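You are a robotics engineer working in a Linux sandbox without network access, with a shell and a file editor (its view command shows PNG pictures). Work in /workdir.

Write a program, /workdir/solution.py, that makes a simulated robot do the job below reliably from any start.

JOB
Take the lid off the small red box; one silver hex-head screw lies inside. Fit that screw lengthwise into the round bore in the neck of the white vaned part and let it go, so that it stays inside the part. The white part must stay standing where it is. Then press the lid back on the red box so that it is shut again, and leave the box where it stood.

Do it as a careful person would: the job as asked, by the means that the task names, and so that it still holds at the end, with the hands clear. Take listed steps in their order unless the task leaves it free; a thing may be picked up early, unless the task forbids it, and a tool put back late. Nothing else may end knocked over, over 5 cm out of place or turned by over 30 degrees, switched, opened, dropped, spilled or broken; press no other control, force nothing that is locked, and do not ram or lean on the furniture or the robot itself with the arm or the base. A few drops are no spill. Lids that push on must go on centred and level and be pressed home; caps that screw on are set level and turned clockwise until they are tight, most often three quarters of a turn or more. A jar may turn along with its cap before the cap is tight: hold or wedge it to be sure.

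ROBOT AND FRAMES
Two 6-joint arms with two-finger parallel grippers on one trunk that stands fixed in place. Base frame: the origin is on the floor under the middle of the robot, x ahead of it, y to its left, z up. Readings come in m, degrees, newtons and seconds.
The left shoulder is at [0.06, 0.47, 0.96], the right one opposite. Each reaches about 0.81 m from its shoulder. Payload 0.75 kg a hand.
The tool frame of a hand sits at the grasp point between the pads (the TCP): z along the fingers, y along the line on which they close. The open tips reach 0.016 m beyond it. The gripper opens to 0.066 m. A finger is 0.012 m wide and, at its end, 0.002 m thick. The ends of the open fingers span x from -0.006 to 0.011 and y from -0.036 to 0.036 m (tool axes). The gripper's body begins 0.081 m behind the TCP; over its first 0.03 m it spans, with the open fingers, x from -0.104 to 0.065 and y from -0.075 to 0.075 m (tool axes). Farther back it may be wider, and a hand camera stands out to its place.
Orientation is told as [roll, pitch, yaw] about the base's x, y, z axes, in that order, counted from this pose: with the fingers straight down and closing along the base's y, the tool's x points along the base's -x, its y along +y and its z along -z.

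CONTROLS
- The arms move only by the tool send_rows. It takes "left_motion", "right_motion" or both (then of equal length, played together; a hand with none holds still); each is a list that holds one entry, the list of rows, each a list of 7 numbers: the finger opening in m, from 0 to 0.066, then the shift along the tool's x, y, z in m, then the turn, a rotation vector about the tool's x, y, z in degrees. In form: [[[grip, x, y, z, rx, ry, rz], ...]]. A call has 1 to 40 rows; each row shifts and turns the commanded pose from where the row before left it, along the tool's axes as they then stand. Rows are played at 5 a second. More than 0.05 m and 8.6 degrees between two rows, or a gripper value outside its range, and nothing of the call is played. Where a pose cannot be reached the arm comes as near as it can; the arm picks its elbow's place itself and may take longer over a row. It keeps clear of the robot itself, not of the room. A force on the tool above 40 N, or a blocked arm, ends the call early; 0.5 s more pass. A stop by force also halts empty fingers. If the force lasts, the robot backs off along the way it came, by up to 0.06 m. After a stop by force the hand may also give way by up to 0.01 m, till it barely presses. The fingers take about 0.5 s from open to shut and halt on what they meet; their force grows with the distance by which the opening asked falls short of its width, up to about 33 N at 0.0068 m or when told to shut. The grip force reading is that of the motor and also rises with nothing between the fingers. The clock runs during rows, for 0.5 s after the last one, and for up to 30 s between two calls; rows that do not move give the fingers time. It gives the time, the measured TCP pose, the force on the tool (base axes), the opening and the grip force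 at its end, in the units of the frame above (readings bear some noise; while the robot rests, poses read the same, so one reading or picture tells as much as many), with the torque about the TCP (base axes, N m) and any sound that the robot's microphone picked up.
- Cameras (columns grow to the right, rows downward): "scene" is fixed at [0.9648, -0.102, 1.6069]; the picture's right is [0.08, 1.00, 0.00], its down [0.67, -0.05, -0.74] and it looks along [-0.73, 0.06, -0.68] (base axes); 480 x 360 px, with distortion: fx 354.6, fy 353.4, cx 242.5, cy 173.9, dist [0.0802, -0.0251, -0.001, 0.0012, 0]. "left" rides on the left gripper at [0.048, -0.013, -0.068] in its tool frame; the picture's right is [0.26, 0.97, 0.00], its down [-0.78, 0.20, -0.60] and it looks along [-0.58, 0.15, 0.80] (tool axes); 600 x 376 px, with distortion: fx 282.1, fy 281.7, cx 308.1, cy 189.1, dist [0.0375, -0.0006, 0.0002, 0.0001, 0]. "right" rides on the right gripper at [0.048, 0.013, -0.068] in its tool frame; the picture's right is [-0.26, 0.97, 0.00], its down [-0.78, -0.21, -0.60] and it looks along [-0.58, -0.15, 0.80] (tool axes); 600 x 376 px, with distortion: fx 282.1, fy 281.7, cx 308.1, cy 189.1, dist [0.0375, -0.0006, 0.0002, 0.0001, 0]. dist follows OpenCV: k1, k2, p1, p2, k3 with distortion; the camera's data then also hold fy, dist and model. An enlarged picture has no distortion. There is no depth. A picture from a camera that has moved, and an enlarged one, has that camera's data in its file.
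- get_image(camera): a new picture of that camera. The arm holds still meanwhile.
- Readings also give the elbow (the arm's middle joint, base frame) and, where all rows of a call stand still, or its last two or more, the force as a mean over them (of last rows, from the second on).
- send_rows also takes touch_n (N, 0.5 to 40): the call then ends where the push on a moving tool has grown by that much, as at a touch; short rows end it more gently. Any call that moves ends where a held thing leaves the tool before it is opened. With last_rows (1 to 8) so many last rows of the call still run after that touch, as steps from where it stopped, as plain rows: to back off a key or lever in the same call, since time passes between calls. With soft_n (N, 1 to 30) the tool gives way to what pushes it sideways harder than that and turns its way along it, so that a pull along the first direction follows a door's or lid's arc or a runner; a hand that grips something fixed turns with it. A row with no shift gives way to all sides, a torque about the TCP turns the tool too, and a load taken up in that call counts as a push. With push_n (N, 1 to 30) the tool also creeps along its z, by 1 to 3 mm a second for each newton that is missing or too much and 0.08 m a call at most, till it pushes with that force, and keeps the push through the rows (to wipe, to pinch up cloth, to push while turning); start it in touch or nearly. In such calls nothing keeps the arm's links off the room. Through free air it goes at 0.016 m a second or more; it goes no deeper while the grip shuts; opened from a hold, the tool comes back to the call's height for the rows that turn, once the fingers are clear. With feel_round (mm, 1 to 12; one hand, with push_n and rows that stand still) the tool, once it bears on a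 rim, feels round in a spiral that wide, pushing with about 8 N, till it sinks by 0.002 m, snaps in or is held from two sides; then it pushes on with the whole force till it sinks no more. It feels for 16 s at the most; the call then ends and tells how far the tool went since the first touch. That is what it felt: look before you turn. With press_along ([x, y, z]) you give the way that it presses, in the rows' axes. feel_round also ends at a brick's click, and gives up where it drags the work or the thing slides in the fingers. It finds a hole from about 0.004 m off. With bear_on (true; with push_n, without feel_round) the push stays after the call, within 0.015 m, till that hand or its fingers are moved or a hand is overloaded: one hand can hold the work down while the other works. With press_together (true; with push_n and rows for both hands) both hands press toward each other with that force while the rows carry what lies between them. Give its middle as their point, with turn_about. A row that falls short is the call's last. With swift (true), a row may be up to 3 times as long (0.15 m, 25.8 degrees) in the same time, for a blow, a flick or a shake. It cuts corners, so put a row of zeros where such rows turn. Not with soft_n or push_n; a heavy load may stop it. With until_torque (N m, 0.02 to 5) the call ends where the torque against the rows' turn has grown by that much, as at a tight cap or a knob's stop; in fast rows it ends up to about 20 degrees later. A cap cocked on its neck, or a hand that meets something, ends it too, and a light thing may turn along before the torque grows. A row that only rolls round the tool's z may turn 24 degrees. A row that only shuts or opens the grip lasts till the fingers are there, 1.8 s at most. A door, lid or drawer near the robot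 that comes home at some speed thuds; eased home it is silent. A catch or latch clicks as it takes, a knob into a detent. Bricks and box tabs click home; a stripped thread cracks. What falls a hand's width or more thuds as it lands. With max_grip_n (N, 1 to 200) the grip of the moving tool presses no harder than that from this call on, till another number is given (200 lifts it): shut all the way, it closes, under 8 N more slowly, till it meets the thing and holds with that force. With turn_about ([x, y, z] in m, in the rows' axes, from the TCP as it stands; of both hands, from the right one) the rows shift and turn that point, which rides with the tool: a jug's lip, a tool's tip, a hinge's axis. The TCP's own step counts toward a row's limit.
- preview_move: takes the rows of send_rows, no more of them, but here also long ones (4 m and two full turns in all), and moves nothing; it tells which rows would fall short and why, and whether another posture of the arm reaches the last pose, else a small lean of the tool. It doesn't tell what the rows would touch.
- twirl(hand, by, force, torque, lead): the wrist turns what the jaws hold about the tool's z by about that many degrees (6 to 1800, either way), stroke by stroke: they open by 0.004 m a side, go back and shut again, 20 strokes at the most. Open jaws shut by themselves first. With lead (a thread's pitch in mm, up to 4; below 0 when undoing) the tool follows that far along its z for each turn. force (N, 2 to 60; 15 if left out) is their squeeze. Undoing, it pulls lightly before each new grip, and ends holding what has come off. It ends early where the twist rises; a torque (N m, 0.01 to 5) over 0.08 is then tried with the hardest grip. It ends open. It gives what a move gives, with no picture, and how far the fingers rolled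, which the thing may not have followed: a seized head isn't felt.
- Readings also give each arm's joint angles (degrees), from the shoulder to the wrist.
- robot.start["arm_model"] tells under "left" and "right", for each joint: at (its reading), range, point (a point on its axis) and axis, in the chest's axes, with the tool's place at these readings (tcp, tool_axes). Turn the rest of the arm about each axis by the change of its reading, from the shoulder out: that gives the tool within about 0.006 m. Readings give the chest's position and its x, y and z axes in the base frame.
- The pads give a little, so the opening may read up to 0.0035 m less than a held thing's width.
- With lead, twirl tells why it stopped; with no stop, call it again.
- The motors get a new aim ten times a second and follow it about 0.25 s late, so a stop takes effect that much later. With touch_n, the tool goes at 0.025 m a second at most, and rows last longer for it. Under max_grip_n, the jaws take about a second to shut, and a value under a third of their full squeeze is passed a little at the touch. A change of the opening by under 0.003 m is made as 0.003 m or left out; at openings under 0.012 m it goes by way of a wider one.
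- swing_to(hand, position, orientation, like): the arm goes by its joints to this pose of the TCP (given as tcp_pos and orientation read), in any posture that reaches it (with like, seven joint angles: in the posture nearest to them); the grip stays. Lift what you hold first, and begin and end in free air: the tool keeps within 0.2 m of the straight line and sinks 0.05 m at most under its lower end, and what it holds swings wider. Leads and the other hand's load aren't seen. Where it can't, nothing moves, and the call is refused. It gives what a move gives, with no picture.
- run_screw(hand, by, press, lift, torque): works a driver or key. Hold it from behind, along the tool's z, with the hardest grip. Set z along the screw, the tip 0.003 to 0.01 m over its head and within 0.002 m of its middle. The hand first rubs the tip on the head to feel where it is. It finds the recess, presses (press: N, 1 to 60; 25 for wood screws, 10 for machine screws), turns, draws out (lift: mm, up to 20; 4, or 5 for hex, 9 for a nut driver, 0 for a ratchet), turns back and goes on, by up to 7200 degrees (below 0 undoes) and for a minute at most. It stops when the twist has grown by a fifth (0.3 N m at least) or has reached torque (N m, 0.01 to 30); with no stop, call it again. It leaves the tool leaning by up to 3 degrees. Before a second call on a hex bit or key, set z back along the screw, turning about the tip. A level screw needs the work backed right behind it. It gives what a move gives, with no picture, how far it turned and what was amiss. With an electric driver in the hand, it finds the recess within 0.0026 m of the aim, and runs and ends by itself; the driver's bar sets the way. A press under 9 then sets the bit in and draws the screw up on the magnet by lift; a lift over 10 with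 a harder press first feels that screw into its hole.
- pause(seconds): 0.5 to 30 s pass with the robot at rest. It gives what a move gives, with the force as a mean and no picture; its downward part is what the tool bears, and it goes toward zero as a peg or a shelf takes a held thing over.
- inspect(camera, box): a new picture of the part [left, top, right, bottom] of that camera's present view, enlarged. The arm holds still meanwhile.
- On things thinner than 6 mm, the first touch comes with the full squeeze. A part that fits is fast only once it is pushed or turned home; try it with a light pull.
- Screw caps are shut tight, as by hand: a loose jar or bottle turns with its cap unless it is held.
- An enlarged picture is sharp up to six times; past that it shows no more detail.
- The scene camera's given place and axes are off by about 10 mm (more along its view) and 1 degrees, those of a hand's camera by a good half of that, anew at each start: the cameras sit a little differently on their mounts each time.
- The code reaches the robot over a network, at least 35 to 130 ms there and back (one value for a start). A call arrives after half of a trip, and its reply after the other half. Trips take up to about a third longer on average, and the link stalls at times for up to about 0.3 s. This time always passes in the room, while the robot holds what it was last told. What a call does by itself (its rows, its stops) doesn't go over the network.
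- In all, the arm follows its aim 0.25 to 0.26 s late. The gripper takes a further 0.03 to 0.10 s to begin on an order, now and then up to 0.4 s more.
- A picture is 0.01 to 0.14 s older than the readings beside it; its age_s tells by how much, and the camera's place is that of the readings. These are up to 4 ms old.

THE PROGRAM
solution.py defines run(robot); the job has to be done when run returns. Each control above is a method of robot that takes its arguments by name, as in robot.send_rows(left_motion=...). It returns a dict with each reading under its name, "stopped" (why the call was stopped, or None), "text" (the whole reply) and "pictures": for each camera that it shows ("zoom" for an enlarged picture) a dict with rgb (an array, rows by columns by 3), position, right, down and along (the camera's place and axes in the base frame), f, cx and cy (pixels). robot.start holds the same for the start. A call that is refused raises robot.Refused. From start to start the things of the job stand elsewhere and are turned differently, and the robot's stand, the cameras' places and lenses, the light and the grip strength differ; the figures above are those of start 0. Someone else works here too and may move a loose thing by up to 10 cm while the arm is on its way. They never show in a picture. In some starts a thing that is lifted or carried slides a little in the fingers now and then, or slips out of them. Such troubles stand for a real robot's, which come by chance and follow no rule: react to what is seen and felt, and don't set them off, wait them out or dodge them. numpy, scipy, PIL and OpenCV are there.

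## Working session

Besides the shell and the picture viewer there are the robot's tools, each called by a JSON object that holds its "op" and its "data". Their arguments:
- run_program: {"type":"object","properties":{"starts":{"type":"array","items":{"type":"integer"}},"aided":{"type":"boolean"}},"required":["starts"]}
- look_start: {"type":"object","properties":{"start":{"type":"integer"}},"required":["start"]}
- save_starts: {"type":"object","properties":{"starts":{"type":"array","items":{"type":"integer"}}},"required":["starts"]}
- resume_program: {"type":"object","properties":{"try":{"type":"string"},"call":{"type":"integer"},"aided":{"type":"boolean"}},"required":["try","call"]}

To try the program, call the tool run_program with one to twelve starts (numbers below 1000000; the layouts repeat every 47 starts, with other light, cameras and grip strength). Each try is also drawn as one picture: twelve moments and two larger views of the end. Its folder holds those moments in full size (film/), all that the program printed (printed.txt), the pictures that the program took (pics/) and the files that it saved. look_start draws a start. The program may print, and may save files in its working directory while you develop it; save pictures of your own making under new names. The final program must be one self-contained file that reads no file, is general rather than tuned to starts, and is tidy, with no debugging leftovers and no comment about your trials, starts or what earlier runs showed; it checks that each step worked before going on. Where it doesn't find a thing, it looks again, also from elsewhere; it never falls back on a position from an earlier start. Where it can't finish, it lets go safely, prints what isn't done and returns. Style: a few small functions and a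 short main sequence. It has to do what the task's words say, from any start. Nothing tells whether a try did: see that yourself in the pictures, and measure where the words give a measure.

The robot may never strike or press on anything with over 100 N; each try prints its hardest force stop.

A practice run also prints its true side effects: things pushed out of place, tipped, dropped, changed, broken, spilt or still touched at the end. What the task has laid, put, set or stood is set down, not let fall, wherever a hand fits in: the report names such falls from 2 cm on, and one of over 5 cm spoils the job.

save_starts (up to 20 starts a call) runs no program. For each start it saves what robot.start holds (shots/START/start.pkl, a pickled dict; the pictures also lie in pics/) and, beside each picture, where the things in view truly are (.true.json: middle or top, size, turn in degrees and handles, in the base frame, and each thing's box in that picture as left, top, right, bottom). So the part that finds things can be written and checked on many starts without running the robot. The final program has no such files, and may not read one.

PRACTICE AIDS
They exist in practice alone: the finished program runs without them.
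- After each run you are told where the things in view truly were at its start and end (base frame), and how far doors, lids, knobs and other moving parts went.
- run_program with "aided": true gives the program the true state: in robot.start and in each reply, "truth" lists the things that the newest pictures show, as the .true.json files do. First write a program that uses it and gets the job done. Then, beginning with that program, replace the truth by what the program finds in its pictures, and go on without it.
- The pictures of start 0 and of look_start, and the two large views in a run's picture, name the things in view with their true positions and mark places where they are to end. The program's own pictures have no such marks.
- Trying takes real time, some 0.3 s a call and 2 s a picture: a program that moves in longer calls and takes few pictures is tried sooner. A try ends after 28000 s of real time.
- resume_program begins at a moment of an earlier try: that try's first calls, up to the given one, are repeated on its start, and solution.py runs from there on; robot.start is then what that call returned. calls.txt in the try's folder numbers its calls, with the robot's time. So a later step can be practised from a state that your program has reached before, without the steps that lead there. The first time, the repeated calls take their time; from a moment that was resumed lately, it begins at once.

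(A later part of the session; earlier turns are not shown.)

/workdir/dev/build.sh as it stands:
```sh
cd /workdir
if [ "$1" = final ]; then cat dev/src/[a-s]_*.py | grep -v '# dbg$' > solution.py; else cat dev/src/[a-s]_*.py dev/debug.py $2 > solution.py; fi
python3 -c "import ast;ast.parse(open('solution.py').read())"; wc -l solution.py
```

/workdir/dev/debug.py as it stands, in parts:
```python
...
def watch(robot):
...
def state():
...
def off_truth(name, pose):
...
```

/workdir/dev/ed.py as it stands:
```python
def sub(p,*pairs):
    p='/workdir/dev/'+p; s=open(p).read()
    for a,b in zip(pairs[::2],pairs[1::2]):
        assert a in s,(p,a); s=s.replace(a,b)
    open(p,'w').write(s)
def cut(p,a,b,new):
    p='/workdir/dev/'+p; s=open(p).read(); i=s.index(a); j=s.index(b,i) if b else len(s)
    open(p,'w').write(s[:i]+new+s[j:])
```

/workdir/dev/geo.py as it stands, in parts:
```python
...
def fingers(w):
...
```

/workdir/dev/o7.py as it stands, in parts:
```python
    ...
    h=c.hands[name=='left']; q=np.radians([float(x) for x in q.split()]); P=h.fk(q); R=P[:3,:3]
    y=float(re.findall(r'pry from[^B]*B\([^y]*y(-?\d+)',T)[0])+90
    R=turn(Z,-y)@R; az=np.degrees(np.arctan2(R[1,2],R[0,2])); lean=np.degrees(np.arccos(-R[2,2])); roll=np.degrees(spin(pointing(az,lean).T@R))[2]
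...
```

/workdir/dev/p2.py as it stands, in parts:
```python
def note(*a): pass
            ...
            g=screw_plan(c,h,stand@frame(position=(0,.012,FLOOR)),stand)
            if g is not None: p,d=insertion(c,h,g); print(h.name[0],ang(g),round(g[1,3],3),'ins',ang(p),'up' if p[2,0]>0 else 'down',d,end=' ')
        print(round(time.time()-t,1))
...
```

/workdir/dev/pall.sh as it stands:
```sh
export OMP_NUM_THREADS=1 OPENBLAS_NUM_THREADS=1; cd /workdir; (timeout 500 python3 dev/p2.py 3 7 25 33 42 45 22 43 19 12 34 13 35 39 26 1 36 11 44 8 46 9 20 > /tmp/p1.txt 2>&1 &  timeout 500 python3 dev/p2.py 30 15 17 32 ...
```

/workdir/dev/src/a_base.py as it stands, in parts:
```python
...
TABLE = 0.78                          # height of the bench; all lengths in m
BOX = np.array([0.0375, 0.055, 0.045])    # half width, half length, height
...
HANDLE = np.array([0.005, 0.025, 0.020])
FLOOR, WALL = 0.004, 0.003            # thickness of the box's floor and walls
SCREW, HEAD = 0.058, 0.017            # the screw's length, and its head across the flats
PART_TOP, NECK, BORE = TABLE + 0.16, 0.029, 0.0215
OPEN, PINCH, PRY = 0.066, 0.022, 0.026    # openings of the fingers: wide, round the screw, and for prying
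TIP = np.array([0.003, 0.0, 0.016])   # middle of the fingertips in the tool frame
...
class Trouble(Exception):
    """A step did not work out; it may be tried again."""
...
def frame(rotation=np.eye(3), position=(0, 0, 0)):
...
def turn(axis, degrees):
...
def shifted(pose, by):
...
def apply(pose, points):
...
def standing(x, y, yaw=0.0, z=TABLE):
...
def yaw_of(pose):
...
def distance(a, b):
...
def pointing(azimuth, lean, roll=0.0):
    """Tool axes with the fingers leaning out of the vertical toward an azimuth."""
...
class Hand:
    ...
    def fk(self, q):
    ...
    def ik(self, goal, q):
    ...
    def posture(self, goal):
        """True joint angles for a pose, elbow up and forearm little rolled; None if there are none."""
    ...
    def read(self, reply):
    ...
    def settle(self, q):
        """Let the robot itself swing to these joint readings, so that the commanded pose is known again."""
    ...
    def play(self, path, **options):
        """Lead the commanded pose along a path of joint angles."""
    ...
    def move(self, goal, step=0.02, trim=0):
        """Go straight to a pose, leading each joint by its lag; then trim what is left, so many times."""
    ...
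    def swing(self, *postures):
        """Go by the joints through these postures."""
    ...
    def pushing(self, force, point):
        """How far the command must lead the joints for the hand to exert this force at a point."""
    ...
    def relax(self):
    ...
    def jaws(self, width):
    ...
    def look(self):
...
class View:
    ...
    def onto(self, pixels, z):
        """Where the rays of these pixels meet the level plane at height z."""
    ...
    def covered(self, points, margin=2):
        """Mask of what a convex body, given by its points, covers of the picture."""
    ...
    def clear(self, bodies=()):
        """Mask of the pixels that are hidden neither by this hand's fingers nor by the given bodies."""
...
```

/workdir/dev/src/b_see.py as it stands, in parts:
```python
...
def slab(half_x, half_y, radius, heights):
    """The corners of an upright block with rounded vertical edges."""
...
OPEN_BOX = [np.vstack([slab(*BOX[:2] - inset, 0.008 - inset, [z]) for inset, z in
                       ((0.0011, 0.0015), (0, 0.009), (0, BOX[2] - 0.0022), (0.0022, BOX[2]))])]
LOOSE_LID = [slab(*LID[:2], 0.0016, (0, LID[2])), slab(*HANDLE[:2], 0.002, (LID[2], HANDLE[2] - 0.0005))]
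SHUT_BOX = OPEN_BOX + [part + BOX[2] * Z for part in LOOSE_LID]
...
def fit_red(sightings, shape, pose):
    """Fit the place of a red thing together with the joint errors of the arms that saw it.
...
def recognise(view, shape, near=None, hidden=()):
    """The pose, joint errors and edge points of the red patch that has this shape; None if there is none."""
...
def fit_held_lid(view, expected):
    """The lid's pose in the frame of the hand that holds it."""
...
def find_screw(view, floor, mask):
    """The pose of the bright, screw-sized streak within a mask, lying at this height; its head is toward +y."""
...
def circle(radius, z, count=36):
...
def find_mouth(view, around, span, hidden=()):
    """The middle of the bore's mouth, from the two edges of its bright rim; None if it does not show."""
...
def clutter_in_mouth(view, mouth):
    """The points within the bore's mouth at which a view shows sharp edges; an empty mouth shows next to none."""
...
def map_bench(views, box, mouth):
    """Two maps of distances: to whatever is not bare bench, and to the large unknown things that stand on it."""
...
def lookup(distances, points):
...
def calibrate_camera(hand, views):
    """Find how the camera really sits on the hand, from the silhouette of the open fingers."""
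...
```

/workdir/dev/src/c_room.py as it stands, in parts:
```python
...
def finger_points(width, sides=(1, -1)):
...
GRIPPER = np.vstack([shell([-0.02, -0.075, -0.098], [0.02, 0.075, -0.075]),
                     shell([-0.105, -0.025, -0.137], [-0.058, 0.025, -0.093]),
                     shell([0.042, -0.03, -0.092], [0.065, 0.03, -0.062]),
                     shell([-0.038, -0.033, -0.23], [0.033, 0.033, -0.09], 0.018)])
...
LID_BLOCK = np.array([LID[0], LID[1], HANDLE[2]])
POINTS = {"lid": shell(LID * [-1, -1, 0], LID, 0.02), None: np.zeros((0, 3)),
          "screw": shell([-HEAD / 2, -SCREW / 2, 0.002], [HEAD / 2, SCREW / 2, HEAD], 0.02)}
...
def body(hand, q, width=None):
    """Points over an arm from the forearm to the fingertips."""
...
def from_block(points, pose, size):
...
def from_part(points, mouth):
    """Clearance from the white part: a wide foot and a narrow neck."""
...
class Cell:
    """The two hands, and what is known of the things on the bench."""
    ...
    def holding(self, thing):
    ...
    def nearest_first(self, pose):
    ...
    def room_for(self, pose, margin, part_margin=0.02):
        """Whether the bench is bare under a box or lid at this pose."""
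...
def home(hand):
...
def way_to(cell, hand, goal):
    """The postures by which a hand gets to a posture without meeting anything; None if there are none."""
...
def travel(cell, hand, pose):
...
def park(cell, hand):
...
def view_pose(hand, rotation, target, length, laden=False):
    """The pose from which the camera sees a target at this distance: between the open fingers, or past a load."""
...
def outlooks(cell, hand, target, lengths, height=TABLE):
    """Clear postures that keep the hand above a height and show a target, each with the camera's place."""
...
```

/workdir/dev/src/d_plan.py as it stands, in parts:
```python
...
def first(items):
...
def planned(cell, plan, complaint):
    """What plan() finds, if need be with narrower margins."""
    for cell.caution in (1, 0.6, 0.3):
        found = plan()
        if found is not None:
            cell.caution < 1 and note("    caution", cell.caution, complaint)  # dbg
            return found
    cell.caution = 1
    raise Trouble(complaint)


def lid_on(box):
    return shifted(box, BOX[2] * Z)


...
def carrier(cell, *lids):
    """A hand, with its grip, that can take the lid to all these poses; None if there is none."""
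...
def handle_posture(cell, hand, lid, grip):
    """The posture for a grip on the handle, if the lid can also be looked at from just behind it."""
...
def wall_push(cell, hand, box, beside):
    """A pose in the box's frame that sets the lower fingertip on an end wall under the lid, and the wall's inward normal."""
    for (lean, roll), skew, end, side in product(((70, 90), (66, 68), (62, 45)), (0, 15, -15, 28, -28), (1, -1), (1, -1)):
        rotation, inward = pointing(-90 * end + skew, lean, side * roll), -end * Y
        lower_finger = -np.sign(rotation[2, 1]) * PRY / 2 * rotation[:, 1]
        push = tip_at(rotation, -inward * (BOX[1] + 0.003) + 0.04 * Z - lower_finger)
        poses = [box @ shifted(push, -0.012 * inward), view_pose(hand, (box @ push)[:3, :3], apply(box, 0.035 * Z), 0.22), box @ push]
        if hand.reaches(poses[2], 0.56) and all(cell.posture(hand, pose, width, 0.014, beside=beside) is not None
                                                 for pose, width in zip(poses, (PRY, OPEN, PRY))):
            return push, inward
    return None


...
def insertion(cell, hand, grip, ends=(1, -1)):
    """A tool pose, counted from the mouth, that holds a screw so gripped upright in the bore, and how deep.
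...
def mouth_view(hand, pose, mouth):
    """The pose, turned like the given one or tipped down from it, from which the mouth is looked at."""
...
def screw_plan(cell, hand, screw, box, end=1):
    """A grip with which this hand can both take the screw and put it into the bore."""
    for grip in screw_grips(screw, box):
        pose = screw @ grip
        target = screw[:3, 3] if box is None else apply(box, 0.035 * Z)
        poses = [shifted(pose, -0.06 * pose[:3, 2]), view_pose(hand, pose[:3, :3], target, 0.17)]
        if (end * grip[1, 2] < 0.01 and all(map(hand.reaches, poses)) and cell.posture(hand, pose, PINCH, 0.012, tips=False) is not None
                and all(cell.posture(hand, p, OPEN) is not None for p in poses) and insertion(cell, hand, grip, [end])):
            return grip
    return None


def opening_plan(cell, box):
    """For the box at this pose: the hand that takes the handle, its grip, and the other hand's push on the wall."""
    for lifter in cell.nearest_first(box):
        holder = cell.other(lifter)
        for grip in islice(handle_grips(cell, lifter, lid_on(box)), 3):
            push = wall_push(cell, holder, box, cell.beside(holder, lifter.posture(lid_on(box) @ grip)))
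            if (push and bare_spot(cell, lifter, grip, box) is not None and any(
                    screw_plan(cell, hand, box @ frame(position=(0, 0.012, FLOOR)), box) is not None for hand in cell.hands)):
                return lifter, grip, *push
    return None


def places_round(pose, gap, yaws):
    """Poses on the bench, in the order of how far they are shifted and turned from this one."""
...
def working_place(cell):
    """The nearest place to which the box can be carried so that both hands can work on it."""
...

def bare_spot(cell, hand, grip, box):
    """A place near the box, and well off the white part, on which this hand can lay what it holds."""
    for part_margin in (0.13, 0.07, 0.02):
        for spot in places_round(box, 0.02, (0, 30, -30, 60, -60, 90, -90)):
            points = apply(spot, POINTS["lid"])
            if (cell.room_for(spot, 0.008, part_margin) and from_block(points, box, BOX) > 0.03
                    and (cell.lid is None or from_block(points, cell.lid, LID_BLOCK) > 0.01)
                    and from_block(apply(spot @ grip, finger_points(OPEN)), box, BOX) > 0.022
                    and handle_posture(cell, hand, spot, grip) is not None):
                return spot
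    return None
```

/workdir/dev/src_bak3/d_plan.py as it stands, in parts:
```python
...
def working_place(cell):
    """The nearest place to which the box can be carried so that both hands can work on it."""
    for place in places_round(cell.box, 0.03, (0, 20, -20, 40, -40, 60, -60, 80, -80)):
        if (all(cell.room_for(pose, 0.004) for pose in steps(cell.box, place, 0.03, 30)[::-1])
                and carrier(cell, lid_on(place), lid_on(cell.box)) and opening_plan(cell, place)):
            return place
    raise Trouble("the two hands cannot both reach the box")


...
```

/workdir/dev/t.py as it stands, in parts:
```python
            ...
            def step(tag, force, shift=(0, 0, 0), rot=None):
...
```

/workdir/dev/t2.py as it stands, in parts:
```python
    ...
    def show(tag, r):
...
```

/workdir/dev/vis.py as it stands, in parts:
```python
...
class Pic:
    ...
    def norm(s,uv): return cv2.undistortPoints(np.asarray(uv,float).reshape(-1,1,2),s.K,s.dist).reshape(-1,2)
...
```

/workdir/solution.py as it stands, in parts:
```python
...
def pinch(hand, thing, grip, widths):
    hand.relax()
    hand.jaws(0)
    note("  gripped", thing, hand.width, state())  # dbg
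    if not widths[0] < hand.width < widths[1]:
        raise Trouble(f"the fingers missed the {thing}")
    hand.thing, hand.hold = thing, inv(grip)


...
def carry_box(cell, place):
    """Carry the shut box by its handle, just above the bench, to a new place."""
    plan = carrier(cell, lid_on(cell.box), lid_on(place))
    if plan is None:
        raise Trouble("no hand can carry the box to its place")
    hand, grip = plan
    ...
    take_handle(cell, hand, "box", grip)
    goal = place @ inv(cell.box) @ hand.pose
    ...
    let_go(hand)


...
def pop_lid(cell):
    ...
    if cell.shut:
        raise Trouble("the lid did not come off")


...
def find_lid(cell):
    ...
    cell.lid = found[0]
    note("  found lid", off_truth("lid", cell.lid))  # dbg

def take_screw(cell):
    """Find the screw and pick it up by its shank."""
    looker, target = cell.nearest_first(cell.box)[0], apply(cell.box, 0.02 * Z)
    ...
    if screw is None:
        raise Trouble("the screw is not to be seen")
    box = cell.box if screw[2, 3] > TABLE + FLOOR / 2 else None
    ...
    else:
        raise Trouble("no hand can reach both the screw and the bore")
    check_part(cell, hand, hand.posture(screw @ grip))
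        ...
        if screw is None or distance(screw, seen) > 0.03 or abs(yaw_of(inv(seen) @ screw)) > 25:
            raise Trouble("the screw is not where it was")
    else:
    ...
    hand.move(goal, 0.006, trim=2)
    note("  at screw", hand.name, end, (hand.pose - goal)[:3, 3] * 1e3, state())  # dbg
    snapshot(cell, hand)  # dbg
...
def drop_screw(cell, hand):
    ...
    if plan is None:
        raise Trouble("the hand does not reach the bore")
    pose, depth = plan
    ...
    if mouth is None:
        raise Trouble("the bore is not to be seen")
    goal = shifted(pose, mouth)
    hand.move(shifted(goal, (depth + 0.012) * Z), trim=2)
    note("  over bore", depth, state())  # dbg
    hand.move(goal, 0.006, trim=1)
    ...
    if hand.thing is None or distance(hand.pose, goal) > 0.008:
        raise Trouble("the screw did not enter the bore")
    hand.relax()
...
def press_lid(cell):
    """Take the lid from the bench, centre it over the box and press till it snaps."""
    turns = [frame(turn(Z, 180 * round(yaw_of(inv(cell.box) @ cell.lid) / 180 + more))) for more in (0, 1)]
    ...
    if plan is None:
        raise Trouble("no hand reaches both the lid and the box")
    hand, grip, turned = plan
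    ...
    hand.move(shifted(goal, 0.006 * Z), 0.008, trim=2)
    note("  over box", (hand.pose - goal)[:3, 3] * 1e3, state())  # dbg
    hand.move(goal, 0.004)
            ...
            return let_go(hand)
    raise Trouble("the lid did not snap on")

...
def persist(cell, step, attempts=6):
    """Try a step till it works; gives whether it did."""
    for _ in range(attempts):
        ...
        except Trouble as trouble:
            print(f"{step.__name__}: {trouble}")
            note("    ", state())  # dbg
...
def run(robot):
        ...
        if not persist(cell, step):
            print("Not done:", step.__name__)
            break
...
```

```bash
cd /workdir && python3 - <<'E'
exec(open('/workdir/dev/ed.py').read())
sub('src/d_plan.py','cell.posture(hand, pose, width, 0.014, beside=beside)','cell.posture(hand, pose, width, 0.014, False, beside)')
E
bash dev/pall.sh
```

```text
3 [ .48 -.29] [.51 .01] right lean 0 stand [-.06 .06] 0 push (-75, 66) 68 [ 56 59 59 -8 -18 4.] spot [ .12 -.06] 0 r (-90, 8) .012 ins (66, 82) down .022 1.6
7 [ .43 -.25] [ .48 -.02] right lean 0 stand [-.03  ] 20 push (-75, 70) 90 [ 67 6 61 48 -16 47.] spot [-.06 .14] 20 r (-90, 8) .012 ins (67, 82) down .022 1.8
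25 [ .38 -.24] [ .41 -.03] right lean 0 stand [ .] 40 push (-90, 70) 90 [ 73 57 66 63 -25 -142.] spot [ .14 -.04] 10 r (-90, 8) .012 ins (71, 82) down .022 1.0
33 [ .43 -.23] [ .38 - ] right lean 0 stand [-.06 -.03] 20 push (-75, 66) 68 [ 71 59 59 77 -15 -138.] spot [ .12 - ] 20 r (-90, 8) .012 ins (76, 82) down .022 3.5
42 [ .43 -.22] [ .44 -.06] right lean 0 stand [ .] 60 push (-105, 70) 90 [ 71 62 57 76 -26 -155.] spot [ .14 -.06] 0 r (-90, 8) .012 ins (67, 82) down .022 2.3
45 [ .43 -.22] [.4 .03] right lean 0 stand [ .] 20 push (-62, 62) 45 [ 67 58 6 -83 22 5.] spot [-.1 -.04] 20 r (-90, 8) .012 ins (76, 82) down .022 .4
22 [ .43 -.21] [.48 .09] right lean 0 stand [ .] 0 push (-75, 66) 68 [ 54 58 62 -78 -2 .] spot [ .12 -.06] 0 r (-90, 8) .012 ins (33, 82) down .022 .3
43 [ .43 -.17] [ .4 -.05] right lean 0 stand [-.06 -.03] 40 push (-90, 70) 90 [ 73 51 79 51 -29 -129.] spot [ .14 -.08] 10 r (-90, 8) .012 ins (71, 82) down .022 3.8
19 [ .43 -.17] [.48 .05] right lean 0 stand [ .] 20 push (-75, 66) 68 [ 6 48 83 16 -18 -82.] spot [-.1 -.04] 20 r (-90, 8) .012 ins (71, 82) down .022 .4
12 [ .48 -.15] [.44 .03] right lean 0 stand [ .] 60 push (-90, 70) 90 [ 68 57 67 78 -37 -149.] spot [-.08 -.08] 60 r (-90, 8) .012 ins (72, 82) down .022 2.6
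34 [ .43 -.14] [.47 .1 ] right lean 0 stand [ .] 20 push (-75, 66) 68 [ 59 45 9 1 -21 -76.] spot [-.1 -.04] 20 r (-90, 8) .012 ins (35, 82) down .022 .5
13 [ .43 -.13] [.5 .14] right lean 0 stand [ .] 0 push (-75, 66) 68 [ 49 47 85 -59 -28 112.] spot [ .1 -.14] 0 r (-90, 8) .006 ins (74, 82) up .014 .5
35 [ .43 -.13] [.51 .08] right lean 0 stand [ .] 0 push (-62, 62) 45 [ 53 45 87 -32 -16 -19.] spot [- -.16] 0 r (-90, 8) .012 ins (30, 82) down .022 .4
39 [ .38 -.12] [.33 .11] left lean 34 stand [ .] -40 push (118, 70) 90 [ 24 28 139 -59 -63 -78.] spot [.14 .24] -40 r (-90, 8) .012 ins (85, 82) down .022 2.4
26 [ .43 -.12] [.46 .05] right lean 0 stand [ .] 40 push (-90, 70) 90 [ 63 44 95 24 -31 -107.] spot [-.08 -.08] 40 r (-90, 8) .012 ins (72, 82) down .022 .9
1 [ .38 -.11] [.43 .13] right lean 0 stand [ .] 20 push (-75, 66) 68 [ 62 38 104 14 -29 -77.] spot [-.1 -.04] 20 l (-90, 16) .008 ins (-22, 74) up .022 r (-90, 8) .012 ins (38, 82) down .022 .6
36 [ .48 -.11] [.47 .15] right lean 0 stand [ .] 20 push (-62, 62) 45 [ 56 44 88 43 -18 -8.] spot [-.1 -.04] 20 r (0, 0) .005 ins (77, 90) up .008 .6
11 [ .43 -.1 ] [.38 .12] left lean 34 stand [-.03 .03] 0 push (75, 62) 45 [ 28 28 123 -65 -46 -16.] spot [.22 .12] -30 l (-90, 16) .008 ins (-27, 74) up .022 r (-90, 8) .012 ins (42, 82) down .022 1.7
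44 [ .38 -.1 ] [.39 .06] left lean 34 stand [ .] -20 push (90, 70) 90 [ 29 28 139 -45 -6 -8.] spot [.12 .24] -50 r (-90, 8) .006 ins (79, 82) up .014 2.3
8 [ .42 -.1 ] [.5 .15] right lean 0 stand [ .] 0 push (-62, 66) 68 [ 52 41 99 -21 -27 83.] spot [- -.16] 0 l (-90, 28) -.004 ins (-16, 62) up .008 r (-90, 8) .006 ins (75, 82) up .014 .5
46 [ .41 -.1 ] [.42 .07] left lean 34 stand [ .] -20 push (90, 70) 90 [ 26 3 132 -5 -57 -75.] spot [-.12 .08] -80 r (-90, 8) .006 ins (76, 82) up .014 3.3
9 [ .48 -.1 ] [.5 .1] right lean 0 stand [ .] 40 push (-90, 70) 90 [ 56 45 94 12 -29 -98.] spot [-.08 -.08] 40 r (-90, 8) .012 ins (32, 82) down .022 .9
20 [ .38 -.1 ] [.38 .1 ] left lean 34 stand [ .] -20 push (90, 70) 90 [ 3 28 138 -44 -6 -8.] spot [.2 .24] -20 r (-90, 8) .012 ins (81, 82) down .022 2.0
30 [ .43 -.1 ] [.47 .12] right lean 0 stand [ .] 20 push (-75, 66) 68 [ 56 4 101 1 -27 -69.] spot [-.1 -.04] 20 l (-90, 28) -.004 ins (-20, 62) up .008 r (-90, 8) .006 ins (75, 82) up .014 .5
15 [ .43 -.09] [.45 .05] left lean 34 stand [ .] -20 push (90, 70) 90 [ 25 31 128 -53 -56 108.] spot [-.1 .04] -20 r (0, 0) .005 ins (73, 90) up .008 1.9
17 [ .43 -.09] [.33 .15] right lean 0 stand [ .] 0 push (-105, 62) 45 [ 38 52 72 76 57 -69.] spot [ .1 -.14] 0 r (-90, 8) .012 ins (46, 82) down .022 .4
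32 [ .38 -.09] [.33 .17] left lean 24 stand [ .] -20 push (90, 70) 90 [ 32 28 137 -43 -59 -79.] spot [.06 .14] 40 l (-90, 28) -.004 ins (-28, 62) up .008 r (-90, 8) .012 ins (47, 82) down .022 2.8
37 [ .43 -.08] [.45 .11] left lean 34 stand [ .] -20 push (90, 70) 90 [ 27 32 126 -51 -55 108.] spot [-.1 .04] -20 r (0, 0) .011 ins (36, 90) down .014 1.3
40 [ .48 -.07] [.4 .18] left lean 34 stand [ .03] 0 push (75, 70) 90 [ 26 4 104 -67 -5 125.] spot [.16 .16] 0 l (-90, 28) -.004 ins (-20, 62) up .008 1.8
4 [ .43 -.06] [.49 .24] right lean 0 stand [ .] 0 push (-75, 66) 68 [ 42 41 99 -57 -36 -32.] spot [- -.16] 0 l (-90, 16) .008 ins (-8, 74) up .022 .5
16 [ .43 -.06] [.54 .12] right lean 0 stand [ .] 0 push (-75, 66) 68 [ 42 4 10 -57 -37 -32.] spot [- -.16] 0 l (-90, 16) .008 ins (-16, 74) up .022 r (0, 0) .005 ins (71, 90) up .008 .4
21 [ .41 -.05] [.48 .22] right lean 0 stand [ .] 0 push (-75, 66) 68 [ 43 37 106 -52 -38 99.] spot [-.12 - ] 0 l (-90, 16) .008 ins (-11, 74) up .022 .4
23 [ .45 -.05] [.47 .23] right lean 0 stand [ .] 0 push (-62, 62) 45 [ 44 38 102 -39 -26 -17.] spot [-.12 - ] 0 l (-90, 16) .008 ins (-11, 74) up .022 .3
27 [ .55 -.05] [.43 .16] left lean 34 stand [-.03 .06] 0 push (75, 70) 90 [ 29 47 89 -71 -45 134.] spot [.14 .14] 0 l (-90, 28) -.004 ins (-20, 62) up .008 3.1
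29 [ .43 -.05] [.52 .12] left lean 34 stand [ .] 0 push (75, 70) 90 [ 28 35 116 -6 -53 116.] spot [-.1 .14] 0 l (-90, 16) .008 ins (-17, 74) up .022 1.6
6 [ .43 -.02] [.47 .12] right lean 0 stand [ .] 20 push (-62, 66) 68 [ 57 34 114 23 -36 55.] spot [-.08 -.1 ] 20 l (-90, 8) .006 ins (-21, 82) up .014 5.2
14 [ .43 -.02] [.49 .15] left lean 24 stand [ .] 0 push (90, 70) 90 [ 28 41 102 -8 -58 129.] spot [-.1 .14] 0 l (-90, 8) .006 ins (-16, 82) up .014 1.4
24 [ .43 - ] [.42 .24] left lean 12 stand [ .] 0 push (90, 70) 90 [ 29 42 10 -79 -57 13.] spot [.14 .14] 0 l (-90, 8) .006 ins (7, 82) up .014 1.6
10 [.37  ] [.46 .15] left lean 0 stand [ .] 0 push (90, 70) 90 [ 34 37 112 -7 -56 121.] spot [-.04 .22] 0 l (-90, 8) .012 ins (-19, 82) down .022 2.5
31 [.48 .03] [.46 .19] left lean 12 stand [ .] 0 push (90, 70) 90 [ 3 49 83 -86 -55 141.] spot [.1 .24] 0 l (-90, 8) .006 ins (-15, 82) up .014 2.6
28 [.43 .04] [.49 .27] left lean 0 stand [ .] 0 push (90, 70) 90 [ 34 44 95 -78 -53 133.] spot [-.1 .14] 0 l (-90, 8) .012 ins (-5, 82) down .022 1.3
41 [.43 .05] [.35 .19] left lean 0 stand [ .] 0 push (90, 70) 90 [ 35 46 92 -77 -52 134.] spot [.1 .14] 0 l (-90, 8) .012 ins (-4, 82) down .022 1.3
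18 [.43 .06] [.42 .2 ] left lean 0 stand [ .] 0 push (90, 70) 90 [ 36 46 91 -77 -51 135.] spot [.1 .22] 0 l (0, 0) .005 ins (-17, 90) up .008 2.7
0 [.43 .07] [.37 .33] left lean 0 stand [ .] 0 push (90, 70) 90 [ 38 47 88 -77 -5 137.] spot [.1 .14] 0 l (-90, 8) .012 ins (35, 82) down .022 1.4
38 [.38 .08] [.43 .38] left lean 0 stand [ .] 0 push (90, 70) 90 [ 42 43 98 -68 -48 129.] spot [.12 .06] 0 l (-90, 8) .012 ins (27, 82) down .022 .3
2 [.43 .11] [.47 .25] left lean 0 stand [ .] 0 push (90, 70) 90 [ 41 5 81 -78 -47 141.] spot [-.1 -.14] 0 l (0, 0) .005 ins (-8, 90) up .008 .4
5 [.43 .12] [.38 .31] left lean 0 stand [ .] 0 push (90, 70) 90 [ 41 51 8 -78 -46 142.] spot [-.1 -.14] 0 l (-90, 8) .012 ins (33, 82) down .022 .3
```

```bash
cd /workdir && python3 - <<'E'
exec(open('/workdir/dev/ed.py').read())
cut('src/d_plan.py','def bare_spot','','''def bare_spot(cell, hand, grip, box):
    """A place near the box, and well off the white part, on which this hand can lay what it holds."""
    for margin in (0.11, 0.06, 0.015):
        for spot in places_round(box, 0.02, (0, 30, -30, 60, -60, 90, -90)):
            points = apply(spot, POINTS["lid"])
            if (cell.room_for(spot, 0.008, margin) and from_block(points, box, BOX) > 0.03
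                    and (cell.lid is None or from_block(points, cell.lid, LID_BLOCK) > 0.01)
                    and from_block(apply(spot @ grip, finger_points(OPEN)), box, BOX) > 0.022):
                q = handle_posture(cell, hand, spot, grip)
                if q is not None and from_part(body(hand, q), cell.mouth) > margin:
                    return spot
    return None
''')
E
cat > dev/src/e_look.py <<'E'

# ---------------------------------------------------------------- looking for things

SWEEPS = ((0, 0.06), (0, 0.0), (15, 0.03))    # lean of the hand, and where a row of views begins


def views_from(cell, hand, postures):
    """A view from each of these postures to which there is a way."""
    for posture in postures:
        way = way_to(cell, hand, posture)
        if way:
            hand.swing(*way)
            yield hand.look()


def sweep(cell, hand, lean, start):
    """Views of the bench from a row of places above it."""
    places = [(0.28, y * hand.side, 1.09) for y in start + 0.13 * np.arange(3)]
    views = list(views_from(cell, hand, [hand.posture(frame(pointing(0, lean), place)) for place in places]))
    park(cell, hand)
    return views


def spread_out(choices, count):
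    """So many of the outlooks, as unlike each other as can be."""
    chosen = sorted(choices, key=lambda choice: norm(choice[0][[3, 5]]))[:1]
    while chosen and len(chosen) < min(count, len(choices)):
        chosen.append(max(choices, key=lambda c: min(norm((c[0] - d[0]) * [2, 2, 2, 1, 1, 0.5]) for d in chosen)))
    return [posture for posture, _ in chosen]


def calibrate_arms(cell, box):
    """Find the errors of the joint readings from views of the box; gives the box's pose and the views."""
    sightings = []
    for hand in cell.hands:
        choices = outlooks(cell, hand, apply(box, 0.03 * Z), (0.22, 0.26, 0.3, 0.35, 0.4), PART_TOP)
        for view in views_from(cell, hand, spread_out(choices, 5)):
            found = recognise(view, SHUT_BOX, box)
            sightings += [(view, found[2])] if found else []
        park(cell, hand)
    if min(sum(view.hand is hand for view, _ in sightings) for hand in cell.hands) < 2:
        raise Trouble("a hand does not get a good sight of the box")
    box, errors, miss = fit_red(sightings, SHUT_BOX, box)
    note("calibrated", len(sightings), round(miss, 2), *[np.degrees(e) for e in errors.values()])  # dbg
    if miss > 5:
        raise Trouble("the views of the box disagree")
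    for hand in cell.hands:
        hand.error = hand.usual_error = errors[hand]
    return box, [view for view, _ in sightings]


def survey(cell):
    """Find the box and the white part, calibrate cameras and arms, and map the bench."""
    views, box = [], None
    for hand in cell.hands:
        hand.settle(hand.posture(home(hand)))
    for row in SWEEPS:
        for hand in cell.hands:
            views += sweep(cell, hand, *row)
            calibrate_camera(hand, [view for view in views if view.hand is hand])
        if box is None:
            seen = max(filter(None, (recognise(view, SHUT_BOX) for view in views)), key=lambda found: len(found[2]), default=None)
            box, more = calibrate_arms(cell, seen[0]) if seen else (None, [])
        mouth = None if box is None else first(find_mouth(view, box[:3, 3], 0.45) for view in views[::-1])
        if mouth is not None:
            cell.box, cell.mouth = box, np.r_[mouth[:2], PART_TOP]
            cell.free, cell.tall = map_bench(views + more, box, mouth)
            return
    raise Trouble("the red box and the white part were not both found")


def search(cell, hand, target, spot, height=PART_TOP, cost=None):
    """What spot() finds in a view: first from outlooks on the target, then from all over the bench."""
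    choices, hand.error = outlooks(cell, hand, target, (0.2, 0.25, 0.3, 0.36), height), hand.usual_error
    postures = ([min(choices, key=cost)[0]] if cost and choices else []) + spread_out(choices, 3)
    found = first(map(spot, views_from(cell, hand, postures)))
    if found is not None:
        return found
    park(cell, hand)
    lookers = [h for h in cell.hands if h.pose[2, 3] > PART_TOP]
    return first(spot(view) for row in SWEEPS for looker in lookers for view in sweep(cell, looker, *row))


def in_the_way(cell, hand, name=None):
    """The bodies that may hide a thing from this hand's camera."""
    other, red = cell.other(hand), {"box": (cell.box, OPEN_BOX), "lid": (cell.lid, LOOSE_LID)}
    bodies = [apply(other.pose, points) for points in (finger_points(other.width, [1]), finger_points(other.width, [-1]), GRIPPER)]
    bodies += [apply(pose, np.vstack(shape)) for key, (pose, shape) in red.items() if name not in (None, key) and pose is not None]
    return bodies + [apply(hand.pose, hand.load)]


def check_part(cell, hand, pose, within=0.12):
    """Before a hand takes up a pose near the white part, see that the part still stands where it did."""
    near = hand.posture(pose)
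    if near is None or from_part(body(hand, near), cell.mouth) > within:
        return
    mouth = search(cell, hand, cell.mouth, lambda view: find_mouth(view, cell.mouth, 0.14, in_the_way(cell, view.hand)),
                   cost=lambda choice: norm((choice[0] - near) * [2, 2, 2, 1, 1, 0.5]) + 3 * norm((choice[1] - cell.mouth)[:2]))
    if mouth is None:
        raise Trouble("the white part is not to be seen")
    if norm((mouth - cell.mouth)[:2]) > 0.022:
        cell.mouth = np.r_[mouth[:2], PART_TOP]
        raise Trouble("the white part has been moved")


def locate(cell, hand, name, rotation, length=0.17):
    """Go close to the box or the lid, turned as the hand will work, and see just where it is from there."""
    known, shape = getattr(cell, name), LOOSE_LID if name == "lid" else SHUT_BOX if cell.covered else OPEN_BOX
    target, hand.error = apply(known, 0.01 * Z if name == "lid" else 0.035 * Z), hand.usual_error
    spot = lambda view: recognise(view, shape, known, in_the_way(cell, view.hand, name))
    travel(cell, hand, view_pose(hand, rotation, target, length))
    close = spot(hand.look())
    found = close or search(cell, hand, target, spot)
    if found is None:
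        raise Trouble(f"the {name} is not to be seen")
    twist = (yaw_of(inv(known) @ found[0]) + 90) % 180 - 90
    setattr(cell, name, standing(*found[0][:2, 3], yaw_of(known) + twist))
    note("  located", name, hand.name, (found[0] - known)[:2, 3] * 1e3, round(twist, 1), np.degrees(found[1] - hand.usual_error), off_truth(name, found[0]))  # dbg
    if not close or distance(found[0], known) > 0.035 or abs(twist) > 20:
        raise Trouble(f"the {name} is not where it was")
    hand.error = found[1]


def spot_screw(cell, view):
    """The screw's pose if this view shows it, in the open box or dropped on the bench."""
    found = recognise(view, OPEN_BOX, cell.box, in_the_way(cell, view.hand, "box"))
    if found:
        cell.box, view.hand.error = found[:2]
        inside = [view.covered(apply(cell.box, slab(*BOX[:2] - WALL, 0.003, heights)), 0) for heights in ([BOX[2]], [FLOOR, HEAD])]
        screw = find_screw(view, TABLE + FLOOR, inside[0] & inside[1] & view.clear())
        if screw is not None:
            return screw
    places = view.onto(np.argwhere(np.ones_like(view.valid))[:, ::-1], TABLE)
    bare = (lookup(cell.free, places) > 0.004) & (norm(places - view.pose[:3, 3], axis=1) < 0.5)
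    part = cell.mouth + np.vstack([circle(0.055, -0.16), circle(0.055, -0.085), circle(NECK + 0.005, 0)])
    return find_screw(view, TABLE, bare.reshape(view.valid.shape) & view.clear(in_the_way(cell, view.hand, "lid") + [part]))


def overhead(target):
    """A cost that prefers the outlooks straight above a target."""
    return lambda choice: norm((choice[1] - target) * [1, 1, 0.3])


def see_mouth(cell, hand, pose):
    """A close view of the bore's mouth, from behind a pose for putting the screw in, and the mouth's place in it."""
    travel(cell, hand, mouth_view(hand, pose, cell.mouth))
    view = hand.look()
    return view, find_mouth(view, cell.mouth, 0.03, in_the_way(cell, hand))
E
cat > dev/src/f_job.py <<'E'

# ---------------------------------------------------------------- taking and laying down

def pinch(hand, thing, grip, widths):
    hand.relax()
    hand.jaws(0)
    note("  gripped", thing, hand.width, state())  # dbg
    if not widths[0] < hand.width < widths[1]:
        raise Trouble(f"the fingers missed the {thing}")
    hand.thing, hand.hold = thing, inv(grip)


def let_go(hand, width=OPEN):
    hand.relax()
    hand.thing = None
    hand.jaws(width)
    hand.move(shifted(hand.pose, -0.06 * hand.pose[:3, 2]))


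def take_handle(cell, hand, name, grip):
    """Pinch the lid's handle by its ends, on the box or on the bench."""
    goal = lambda: (cell.lid if name == "lid" else lid_on(cell.box)) @ grip
    park(cell, cell.other(hand))
    check_part(cell, hand, goal())
    locate(cell, hand, name, goal()[:3, :3])
    hand.move(shifted(goal(), -0.03 * goal()[:3, 2]), trim=1)
    hand.move(goal(), 0.008, trim=2)
    pinch(hand, "lid", grip, 2 * HANDLE[1] + np.array([-0.005, 0.005]))
    cell.home = cell.box if cell.home is None else cell.home


def lay_down(cell, hand):
    """Lay what a hand holds on a bare place of the bench."""
    grip, twist = inv(hand.hold), yaw_of(inv(cell.box) @ hand.pose @ hand.hold)
    box = cell.box @ frame(turn(Z, 180 * round(twist / 180)))
    spot = planned(cell, lambda: bare_spot(cell, hand, grip, box), f"there is no bare place for the {hand.thing}")
    travel(cell, hand, shifted(spot @ grip, 0.025 * Z))
    hand.move(shifted(spot @ grip, -0.003 * Z), 0.006)
    note("  laid", hand.thing, (spot - cell.box)[:2, 3] * 1e3, state())  # dbg
    cell.lid = spot if hand.thing == "lid" else cell.lid
    let_go(hand, OPEN if hand.thing == "lid" else PRY)


def carry_box(cell, place):
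    """Carry the shut box by its handle, just above the bench, to a new place."""
    hand, grip = planned(cell, lambda: carrier(cell, lid_on(cell.box), lid_on(place)), "no hand can carry the box")
    note("carry", hand.name, (place - cell.box)[:2, 3] * 1e3, round(yaw_of(inv(cell.box) @ place)))  # dbg
    take_handle(cell, hand, "box", grip)
    hand.move(shifted(hand.pose, 0.005 * Z), 0.005)
    hand.move(shifted(lid_on(place) @ grip, 0.005 * Z), 0.012)
    hand.move(lid_on(place) @ grip, 0.005, trim=1)
    if not cell.shut:
        raise Trouble("the lid came off while the box was carried")
    cell.box = place
    let_go(hand)


# ---------------------------------------------------------------- opening the box

STROKES = ((5, 0, 4), (8, 0, 4), (9, 0, 4), (9, 0, 3), (9, 14, 0), (9, -28, 0), (9, 14, 0), (9, 0, -12), (9, 0, 12))    # N, mm aside, mm up


def pry(cell, holder, push, inward):
    """Press a fingertip on the box's wall and work it up under the lid's rim, then draw it back."""
    back = shifted(push, -0.012 * inward)
    holder.move(back, trim=1)
    holder.move(push, 0.005, trim=1)
    note("  pry from", state())  # dbg
    along = (holder.aim[:3, :3].T @ inward).tolist()
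    for force, aside, up in STROKES:
        shift = (aside * np.cross(Z, inward) + up * Z) / 1000
        holder.play([holder.ik(shifted(holder.aim, share * shift), holder.q) for share in (0.5, 1)], push_n=force, press_along=along)
        shoved = (holder.pose - push)[:3, 3] @ inward
        note("  pry", force, aside, up, (holder.pose - push)[:3, 3] @ np.array([inward, np.cross(Z, inward), Z]).T * 1e3, state()[:64])  # dbg
        if not cell.shut or cell.holding("lid") is None or shoved > 0.03:
            break
    holder.aim = holder.fk(holder.q + holder.pushing(force * inward, apply(holder.pose, TIP)))
    holder.move(back, 0.01)
    holder.settle(holder.q)
    return shoved


def pop_lid(cell):
    """One hand holds the lid up by its handle while the other pries at the box's end wall."""
    complaint = "the two hands cannot both reach the box"
    place = planned(cell, lambda: cell.box if opening_plan(cell, cell.box) else working_place(cell), complaint)
    if place is not cell.box:
        carry_box(cell, place)
    lifter, grip, push, inward = planned(cell, lambda: opening_plan(cell, cell.box), complaint)
    holder = cell.other(lifter)
    note("plan", lifter.name, np.degrees(holder.posture(cell.box @ push)), round(np.degrees(np.arccos(-push[2, 2]))))  # dbg
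    take_handle(cell, lifter, "box", grip)
    check_part(cell, holder, cell.box @ push)
    locate(cell, holder, "box", (cell.box @ push)[:3, :3], 0.22)
    box, held_at, inward = cell.box, lifter.pose, cell.box[:3, :3] @ inward
    holder.jaws(PRY)
    lifter.move(shifted(lifter.pose, 0.003 * Z))
    for up in (0, -0.003, 0.002, 0):
        cell.box = shifted(box, (lifter.pose - held_at)[:3, 3] * [1, 1, 0])
        shoved = pry(cell, holder, shifted(cell.box @ push, up * Z), inward)
        if lifter.thing is None:
            raise Trouble("the handle slipped from the fingers")
        if not cell.shut:
            cell.box = shifted(cell.box, max(shoved - 0.005, 0) * inward)
            lifter.move(shifted(lifter.pose, 0.025 * Z), 0.005)
            note("  lifted", state())  # dbg
            park(cell, holder)
            return lifter
    raise Trouble("the lid did not come off")


def find_lid(cell):
    """Look for the lid after it has slipped from the fingers; one that lies loose on the box is lifted off."""
    spot = lambda view: recognise(view, LOOSE_LID, None, in_the_way(cell, view.hand, "lid"))
    found = search(cell, cell.nearest_first(cell.box)[0], cell.box[:3, 3], spot)
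    if found:
        cell.lid = found[0]
        note("  found lid", off_truth("lid", cell.lid))  # dbg
        return
    hand, grip = planned(cell, lambda: carrier(cell, lid_on(cell.box)), "no hand reaches the box")
    take_handle(cell, hand, "box", grip)
    hand.move(shifted(hand.pose, 0.025 * Z), 0.005)
    lay_down(cell, hand)


# ---------------------------------------------------------------- the screw

def take_screw(cell):
    """Find the screw and pick it up by its shank."""
    looker, target = cell.nearest_first(cell.box)[0], apply(cell.box, 0.02 * Z)
    park(cell, cell.other(looker))
    screw = search(cell, looker, target, lambda view: spot_screw(cell, view), TABLE + 0.08, overhead(target))
    if screw is None:
        raise Trouble("the screw is not to be seen")
    box = cell.box if screw[2, 3] > TABLE + FLOOR / 2 else None
    note("screw", box is not None, (inv(cell.box) @ screw)[:2, 3] * 1e3, round(yaw_of(inv(cell.box) @ screw), 1), state())  # dbg
    park(cell, looker)
    choices = list(product((1, -1), cell.nearest_first(screw)))
    hand, grip = planned(cell, lambda: first(screw_plan(cell, hand, screw, box, end) for end, hand in choices),
                         "no hand can reach both the screw and the bore")
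    check_part(cell, hand, screw @ grip)
    if box is None:
        travel(cell, hand, view_pose(hand, (screw @ grip)[:3, :3], screw[:3, 3], 0.17))
        seen, screw = screw, spot_screw(cell, hand.look())
        if screw is None or distance(screw, seen) > 0.03 or abs(yaw_of(inv(seen) @ screw)) > 25:
            raise Trouble("the screw is not where it was")
    else:
        locate(cell, hand, "box", (screw @ grip)[:3, :3])
        screw = cell.box @ inv(box) @ screw
    goal = screw @ grip
    hand.jaws(PINCH)
    hand.move(shifted(goal, -0.05 * goal[:3, 2]), trim=2)
    hand.move(goal, 0.006, trim=2)
    note("  at screw", hand.name, grip[1, 3], round(grip[1, 2], 2), (hand.pose - goal)[:3, 3] * 1e3, state())  # dbg
    pinch(hand, "screw", grip, (0.005, 0.013))
    hand.move(shifted(hand.pose, 0.06 * Z), 0.01)
    return hand


def drop_screw(cell, hand):
    """Lower the screw that a hand holds into the bore, and let it slide from the fingers."""
    pose, depth = planned(cell, lambda: insertion(cell, hand, inv(hand.hold)), "the hand does not reach the bore")
    check_part(cell, hand, mouth_view(hand, pose, cell.mouth), 1)
    mouth = see_mouth(cell, hand, pose)[1]
    if mouth is None:
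        raise Trouble("the bore is not to be seen")
    goal = shifted(pose, mouth)
    hand.move(shifted(goal, (depth + 0.012) * Z), trim=2)
    note("  over bore", depth, state())  # dbg
    hand.move(goal, 0.006, trim=1)
    miss = (hand.pose - goal)[:3, 3]
    note("  in bore", hand.width, miss * 1e3, state())  # dbg
    if hand.thing is None or norm(miss[:2]) > 0.008 or miss[2] > 0.005:
        raise Trouble("the screw did not enter the bore")
    hand.relax()
    hand.thing, cell.fitted = None, True
    for width in (0.013, 0.017, PRY):
        hand.jaws(width)
        note("  released", hand.width, state())  # dbg
    hand.move(shifted(hand.pose, 0.03 * Z))
    hand.jaws(OPEN)
    view, mouth = see_mouth(cell, hand, pose)
    mouth is None or clutter_in_mouth(view, mouth)  # dbg


# ---------------------------------------------------------------- shutting the box

NUDGES = 0.0025 * np.array([[0, 0, 0], X, -X, Y, -Y, 2 * X, -2 * X, X + Y, X - Y, Y - X, -X - Y])


def see_held_lid(cell, hand, goal):
    """See how the lid sits in the fingers, from where it hides the box behind it."""
    ray = apply(goal, hand.camera[:3, 3]) - (goal @ hand.hold)[:3, 3]
    travel(cell, hand, shifted(goal, 0.045 * ray / norm(ray)))
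    hand.hold = fit_held_lid(hand.look(), hand.hold)


def press_on(cell, hand, goal):
    """Set the lid on the rim and press; gives whether it snapped home."""
    hand.move(shifted(goal, 0.005 * Z), 0.008, trim=2)
    note("  over box", (hand.pose - goal)[:3, 3] * 1e3, state()[:66])  # dbg
    hand.move(goal, 0.004)
    rest = hand.q
    for force in (5, 9, 13):
        if not cell.shut:
            hand.play([rest + hand.pushing(-force * Z, goal[:3, 3])] * 2)
            note("  press", force, state()[:66])  # dbg
    if not cell.shut:
        hand.move(shifted(hand.pose, 0.005 * Z), 0.005)
    return cell.shut


def press_lid(cell):
    """Take the lid from the bench, centre it over the box and press till it snaps."""
    turns = [frame(turn(Z, 180 * round(yaw_of(inv(cell.box) @ cell.lid) / 180 + more))) for more in (0, 1)]
    plans = lambda: (found and (*found, turned) for turned in turns for found in [carrier(cell, lid_on(cell.box) @ turned, cell.lid)])
    hand, grip, turned = planned(cell, lambda: first(plans()), "no hand reaches both the lid and the box")
    park(cell, cell.other(hand))
    check_part(cell, hand, lid_on(cell.box) @ turned @ grip)
    locate(cell, hand, "box", (cell.box @ turned @ grip)[:3, :3])
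    seat, error_at_box = lid_on(cell.box) @ turned, hand.error
    take_handle(cell, hand, "lid", grip)
    cell.lid = None
    hand.move(shifted(hand.pose, 0.015 * Z), 0.008)
    hand.error = error_at_box
    see_held_lid(cell, hand, seat @ grip)
    if not any(press_on(cell, hand, seat @ frame(position=nudge) @ inv(hand.hold)) for nudge in NUDGES):
        raise Trouble("the lid did not snap on")
    let_go(hand)


# ---------------------------------------------------------------- the job

def take_lid_off(cell):
    if cell.shut:
        lay_down(cell, pop_lid(cell))
    if cell.lid is None:
        find_lid(cell)


def fit_screw(cell):
    if not cell.fitted:
        drop_screw(cell, cell.holding("screw") or take_screw(cell))


def put_lid_on(cell):
    if cell.holding("screw"):
        lay_down(cell, cell.holding("screw"))
    if not cell.shut and cell.lid is None:
        find_lid(cell)
    if not cell.shut:
        press_lid(cell)


def put_box_back(cell):
    put_lid_on(cell)
    for _ in range(2 * (cell.home is not None)):
        hand, grip = planned(cell, lambda: carrier(cell, lid_on(cell.box)), "no hand reaches the box")
        park(cell, cell.other(hand))
        locate(cell, hand, "box", (cell.box @ grip)[:3, :3])
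        twist = (yaw_of(inv(cell.box) @ cell.home) + 90) % 180 - 90
        if distance(cell.box, cell.home) < 0.01 and abs(twist) < 6:
            return
        carry_box(cell, standing(*cell.home[:2, 3], yaw_of(cell.box) + twist))


def clear_hands(cell):
    """Free the hands and draw them clear; the shut box is set down, a loose lid is laid aside, the screw is kept."""
    for hand in sorted(cell.hands, key=lambda hand: bool(hand.thing)):
        hand.settle(hand.q)
        if hand.thing == "lid" and cell.shut:
            hand.move(shifted(hand.pose, (TABLE + BOX[2] - (hand.pose @ hand.hold)[2, 3]) * Z), 0.004)
            let_go(hand)
        elif hand.thing and hand.pose[2, 3] < PART_TOP + 0.05:
            hand.move(shifted(hand.pose, 0.03 * Z), 0.008)
        elif hand.pose[2, 3] < TABLE + 0.08:
            let_go(hand, min(hand.width + 0.006, OPEN))
        if hand.thing == "lid":
            lay_down(cell, hand)
        park(cell, hand)


def persist(cell, step, attempts=7):
    """Try a step till it works; gives whether it did."""
    for _ in range(attempts):
        try:
            step(cell)
            note("done", step.__name__, state())  # dbg
            return True
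        except Trouble as trouble:
            print(f"{step.__name__}: {trouble}")
            note("    ", state())  # dbg
        if step is not clear_hands:
            persist(cell, clear_hands, 3)
    print("Not done:", step.__name__)
    return False


def run(robot):
    robot = watch(robot)  # dbg
    cell = Cell(robot)
    if persist(cell, survey):
        if persist(cell, take_lid_off):
            persist(cell, fit_screw)
        if persist(cell, put_lid_on):
            persist(cell, put_box_back)
    persist(cell, clear_hands, 3)
E
python3 - <<'E'
exec(open('/workdir/dev/ed.py').read())
sub('src/d_plan.py','''"""A grip with which this hand can both take the screw and put it into the bore."""''','''"""The hand and a grip with which it can both take the screw and put it into the bore; else None."""''',
'''insertion(cell, hand, grip, [end])):
            return grip''','''insertion(cell, hand, grip, [end])):
            return hand, grip''','box) is not None for hand in cell.hands','box) for hand in cell.hands')
sub('p2.py','if g is not None: p,d','if g is not None: g=g[1]; p,d')
E
bash dev/build.sh; bash dev/pall.sh | awk '{print $1, $NF}' | tr '\n' ';'
```

```text
1453 solution.py
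3 1.6;7 2.5;25 1.0;33 3.4;42 2.3;45 .4;22 .3;43 3.7;19 .4;12 2.5;34 .5;13 .5;35 .4;39 2.5;26 .9;1 .5;36 .6;11 4.7;44 2.4;8 .5;46 3.3;9 .9;20 2.1;30 .5;15 1.9;17 .4;32 2.7;37 1.3;40 5.1;4 .5;16 .4;21 .4;23 .3;27 3.5;29 1.7;6 5.4;14 1.4;24 2.7;10 2.6;31 2.7;28 1.5;41 1.4;18 2.8;0 1.5;38 .3;2 .4;5 .4;
```

```bash
cd /workdir && python3 - <<'E'
exec(open('/workdir/dev/ed.py').read())
cut('src/d_plan.py','    for cell.caution in','def lid_on','''    for cell.caution in (1, 0.6, 0.3):
        found = plan()
        cell.caution < 1 and note("    caution", cell.caution, complaint)  # dbg
        cell.caution = 1
        if found is not None:
            return found
    raise Trouble(complaint)


''')
E
bash dev/build.sh; cat > dev/show.sh <<'E'
# usage: show.sh RUN START [pattern to drop]
grep -v "streak\|  head \| mouth\|route${3:+\|$3}" /workdir/runs/$1_start$2/printed.txt | sed 's/\.0\b//g; s/  */ /g' | cut -c1-${W:-170}
E
```

```text
1453 solution.py
```

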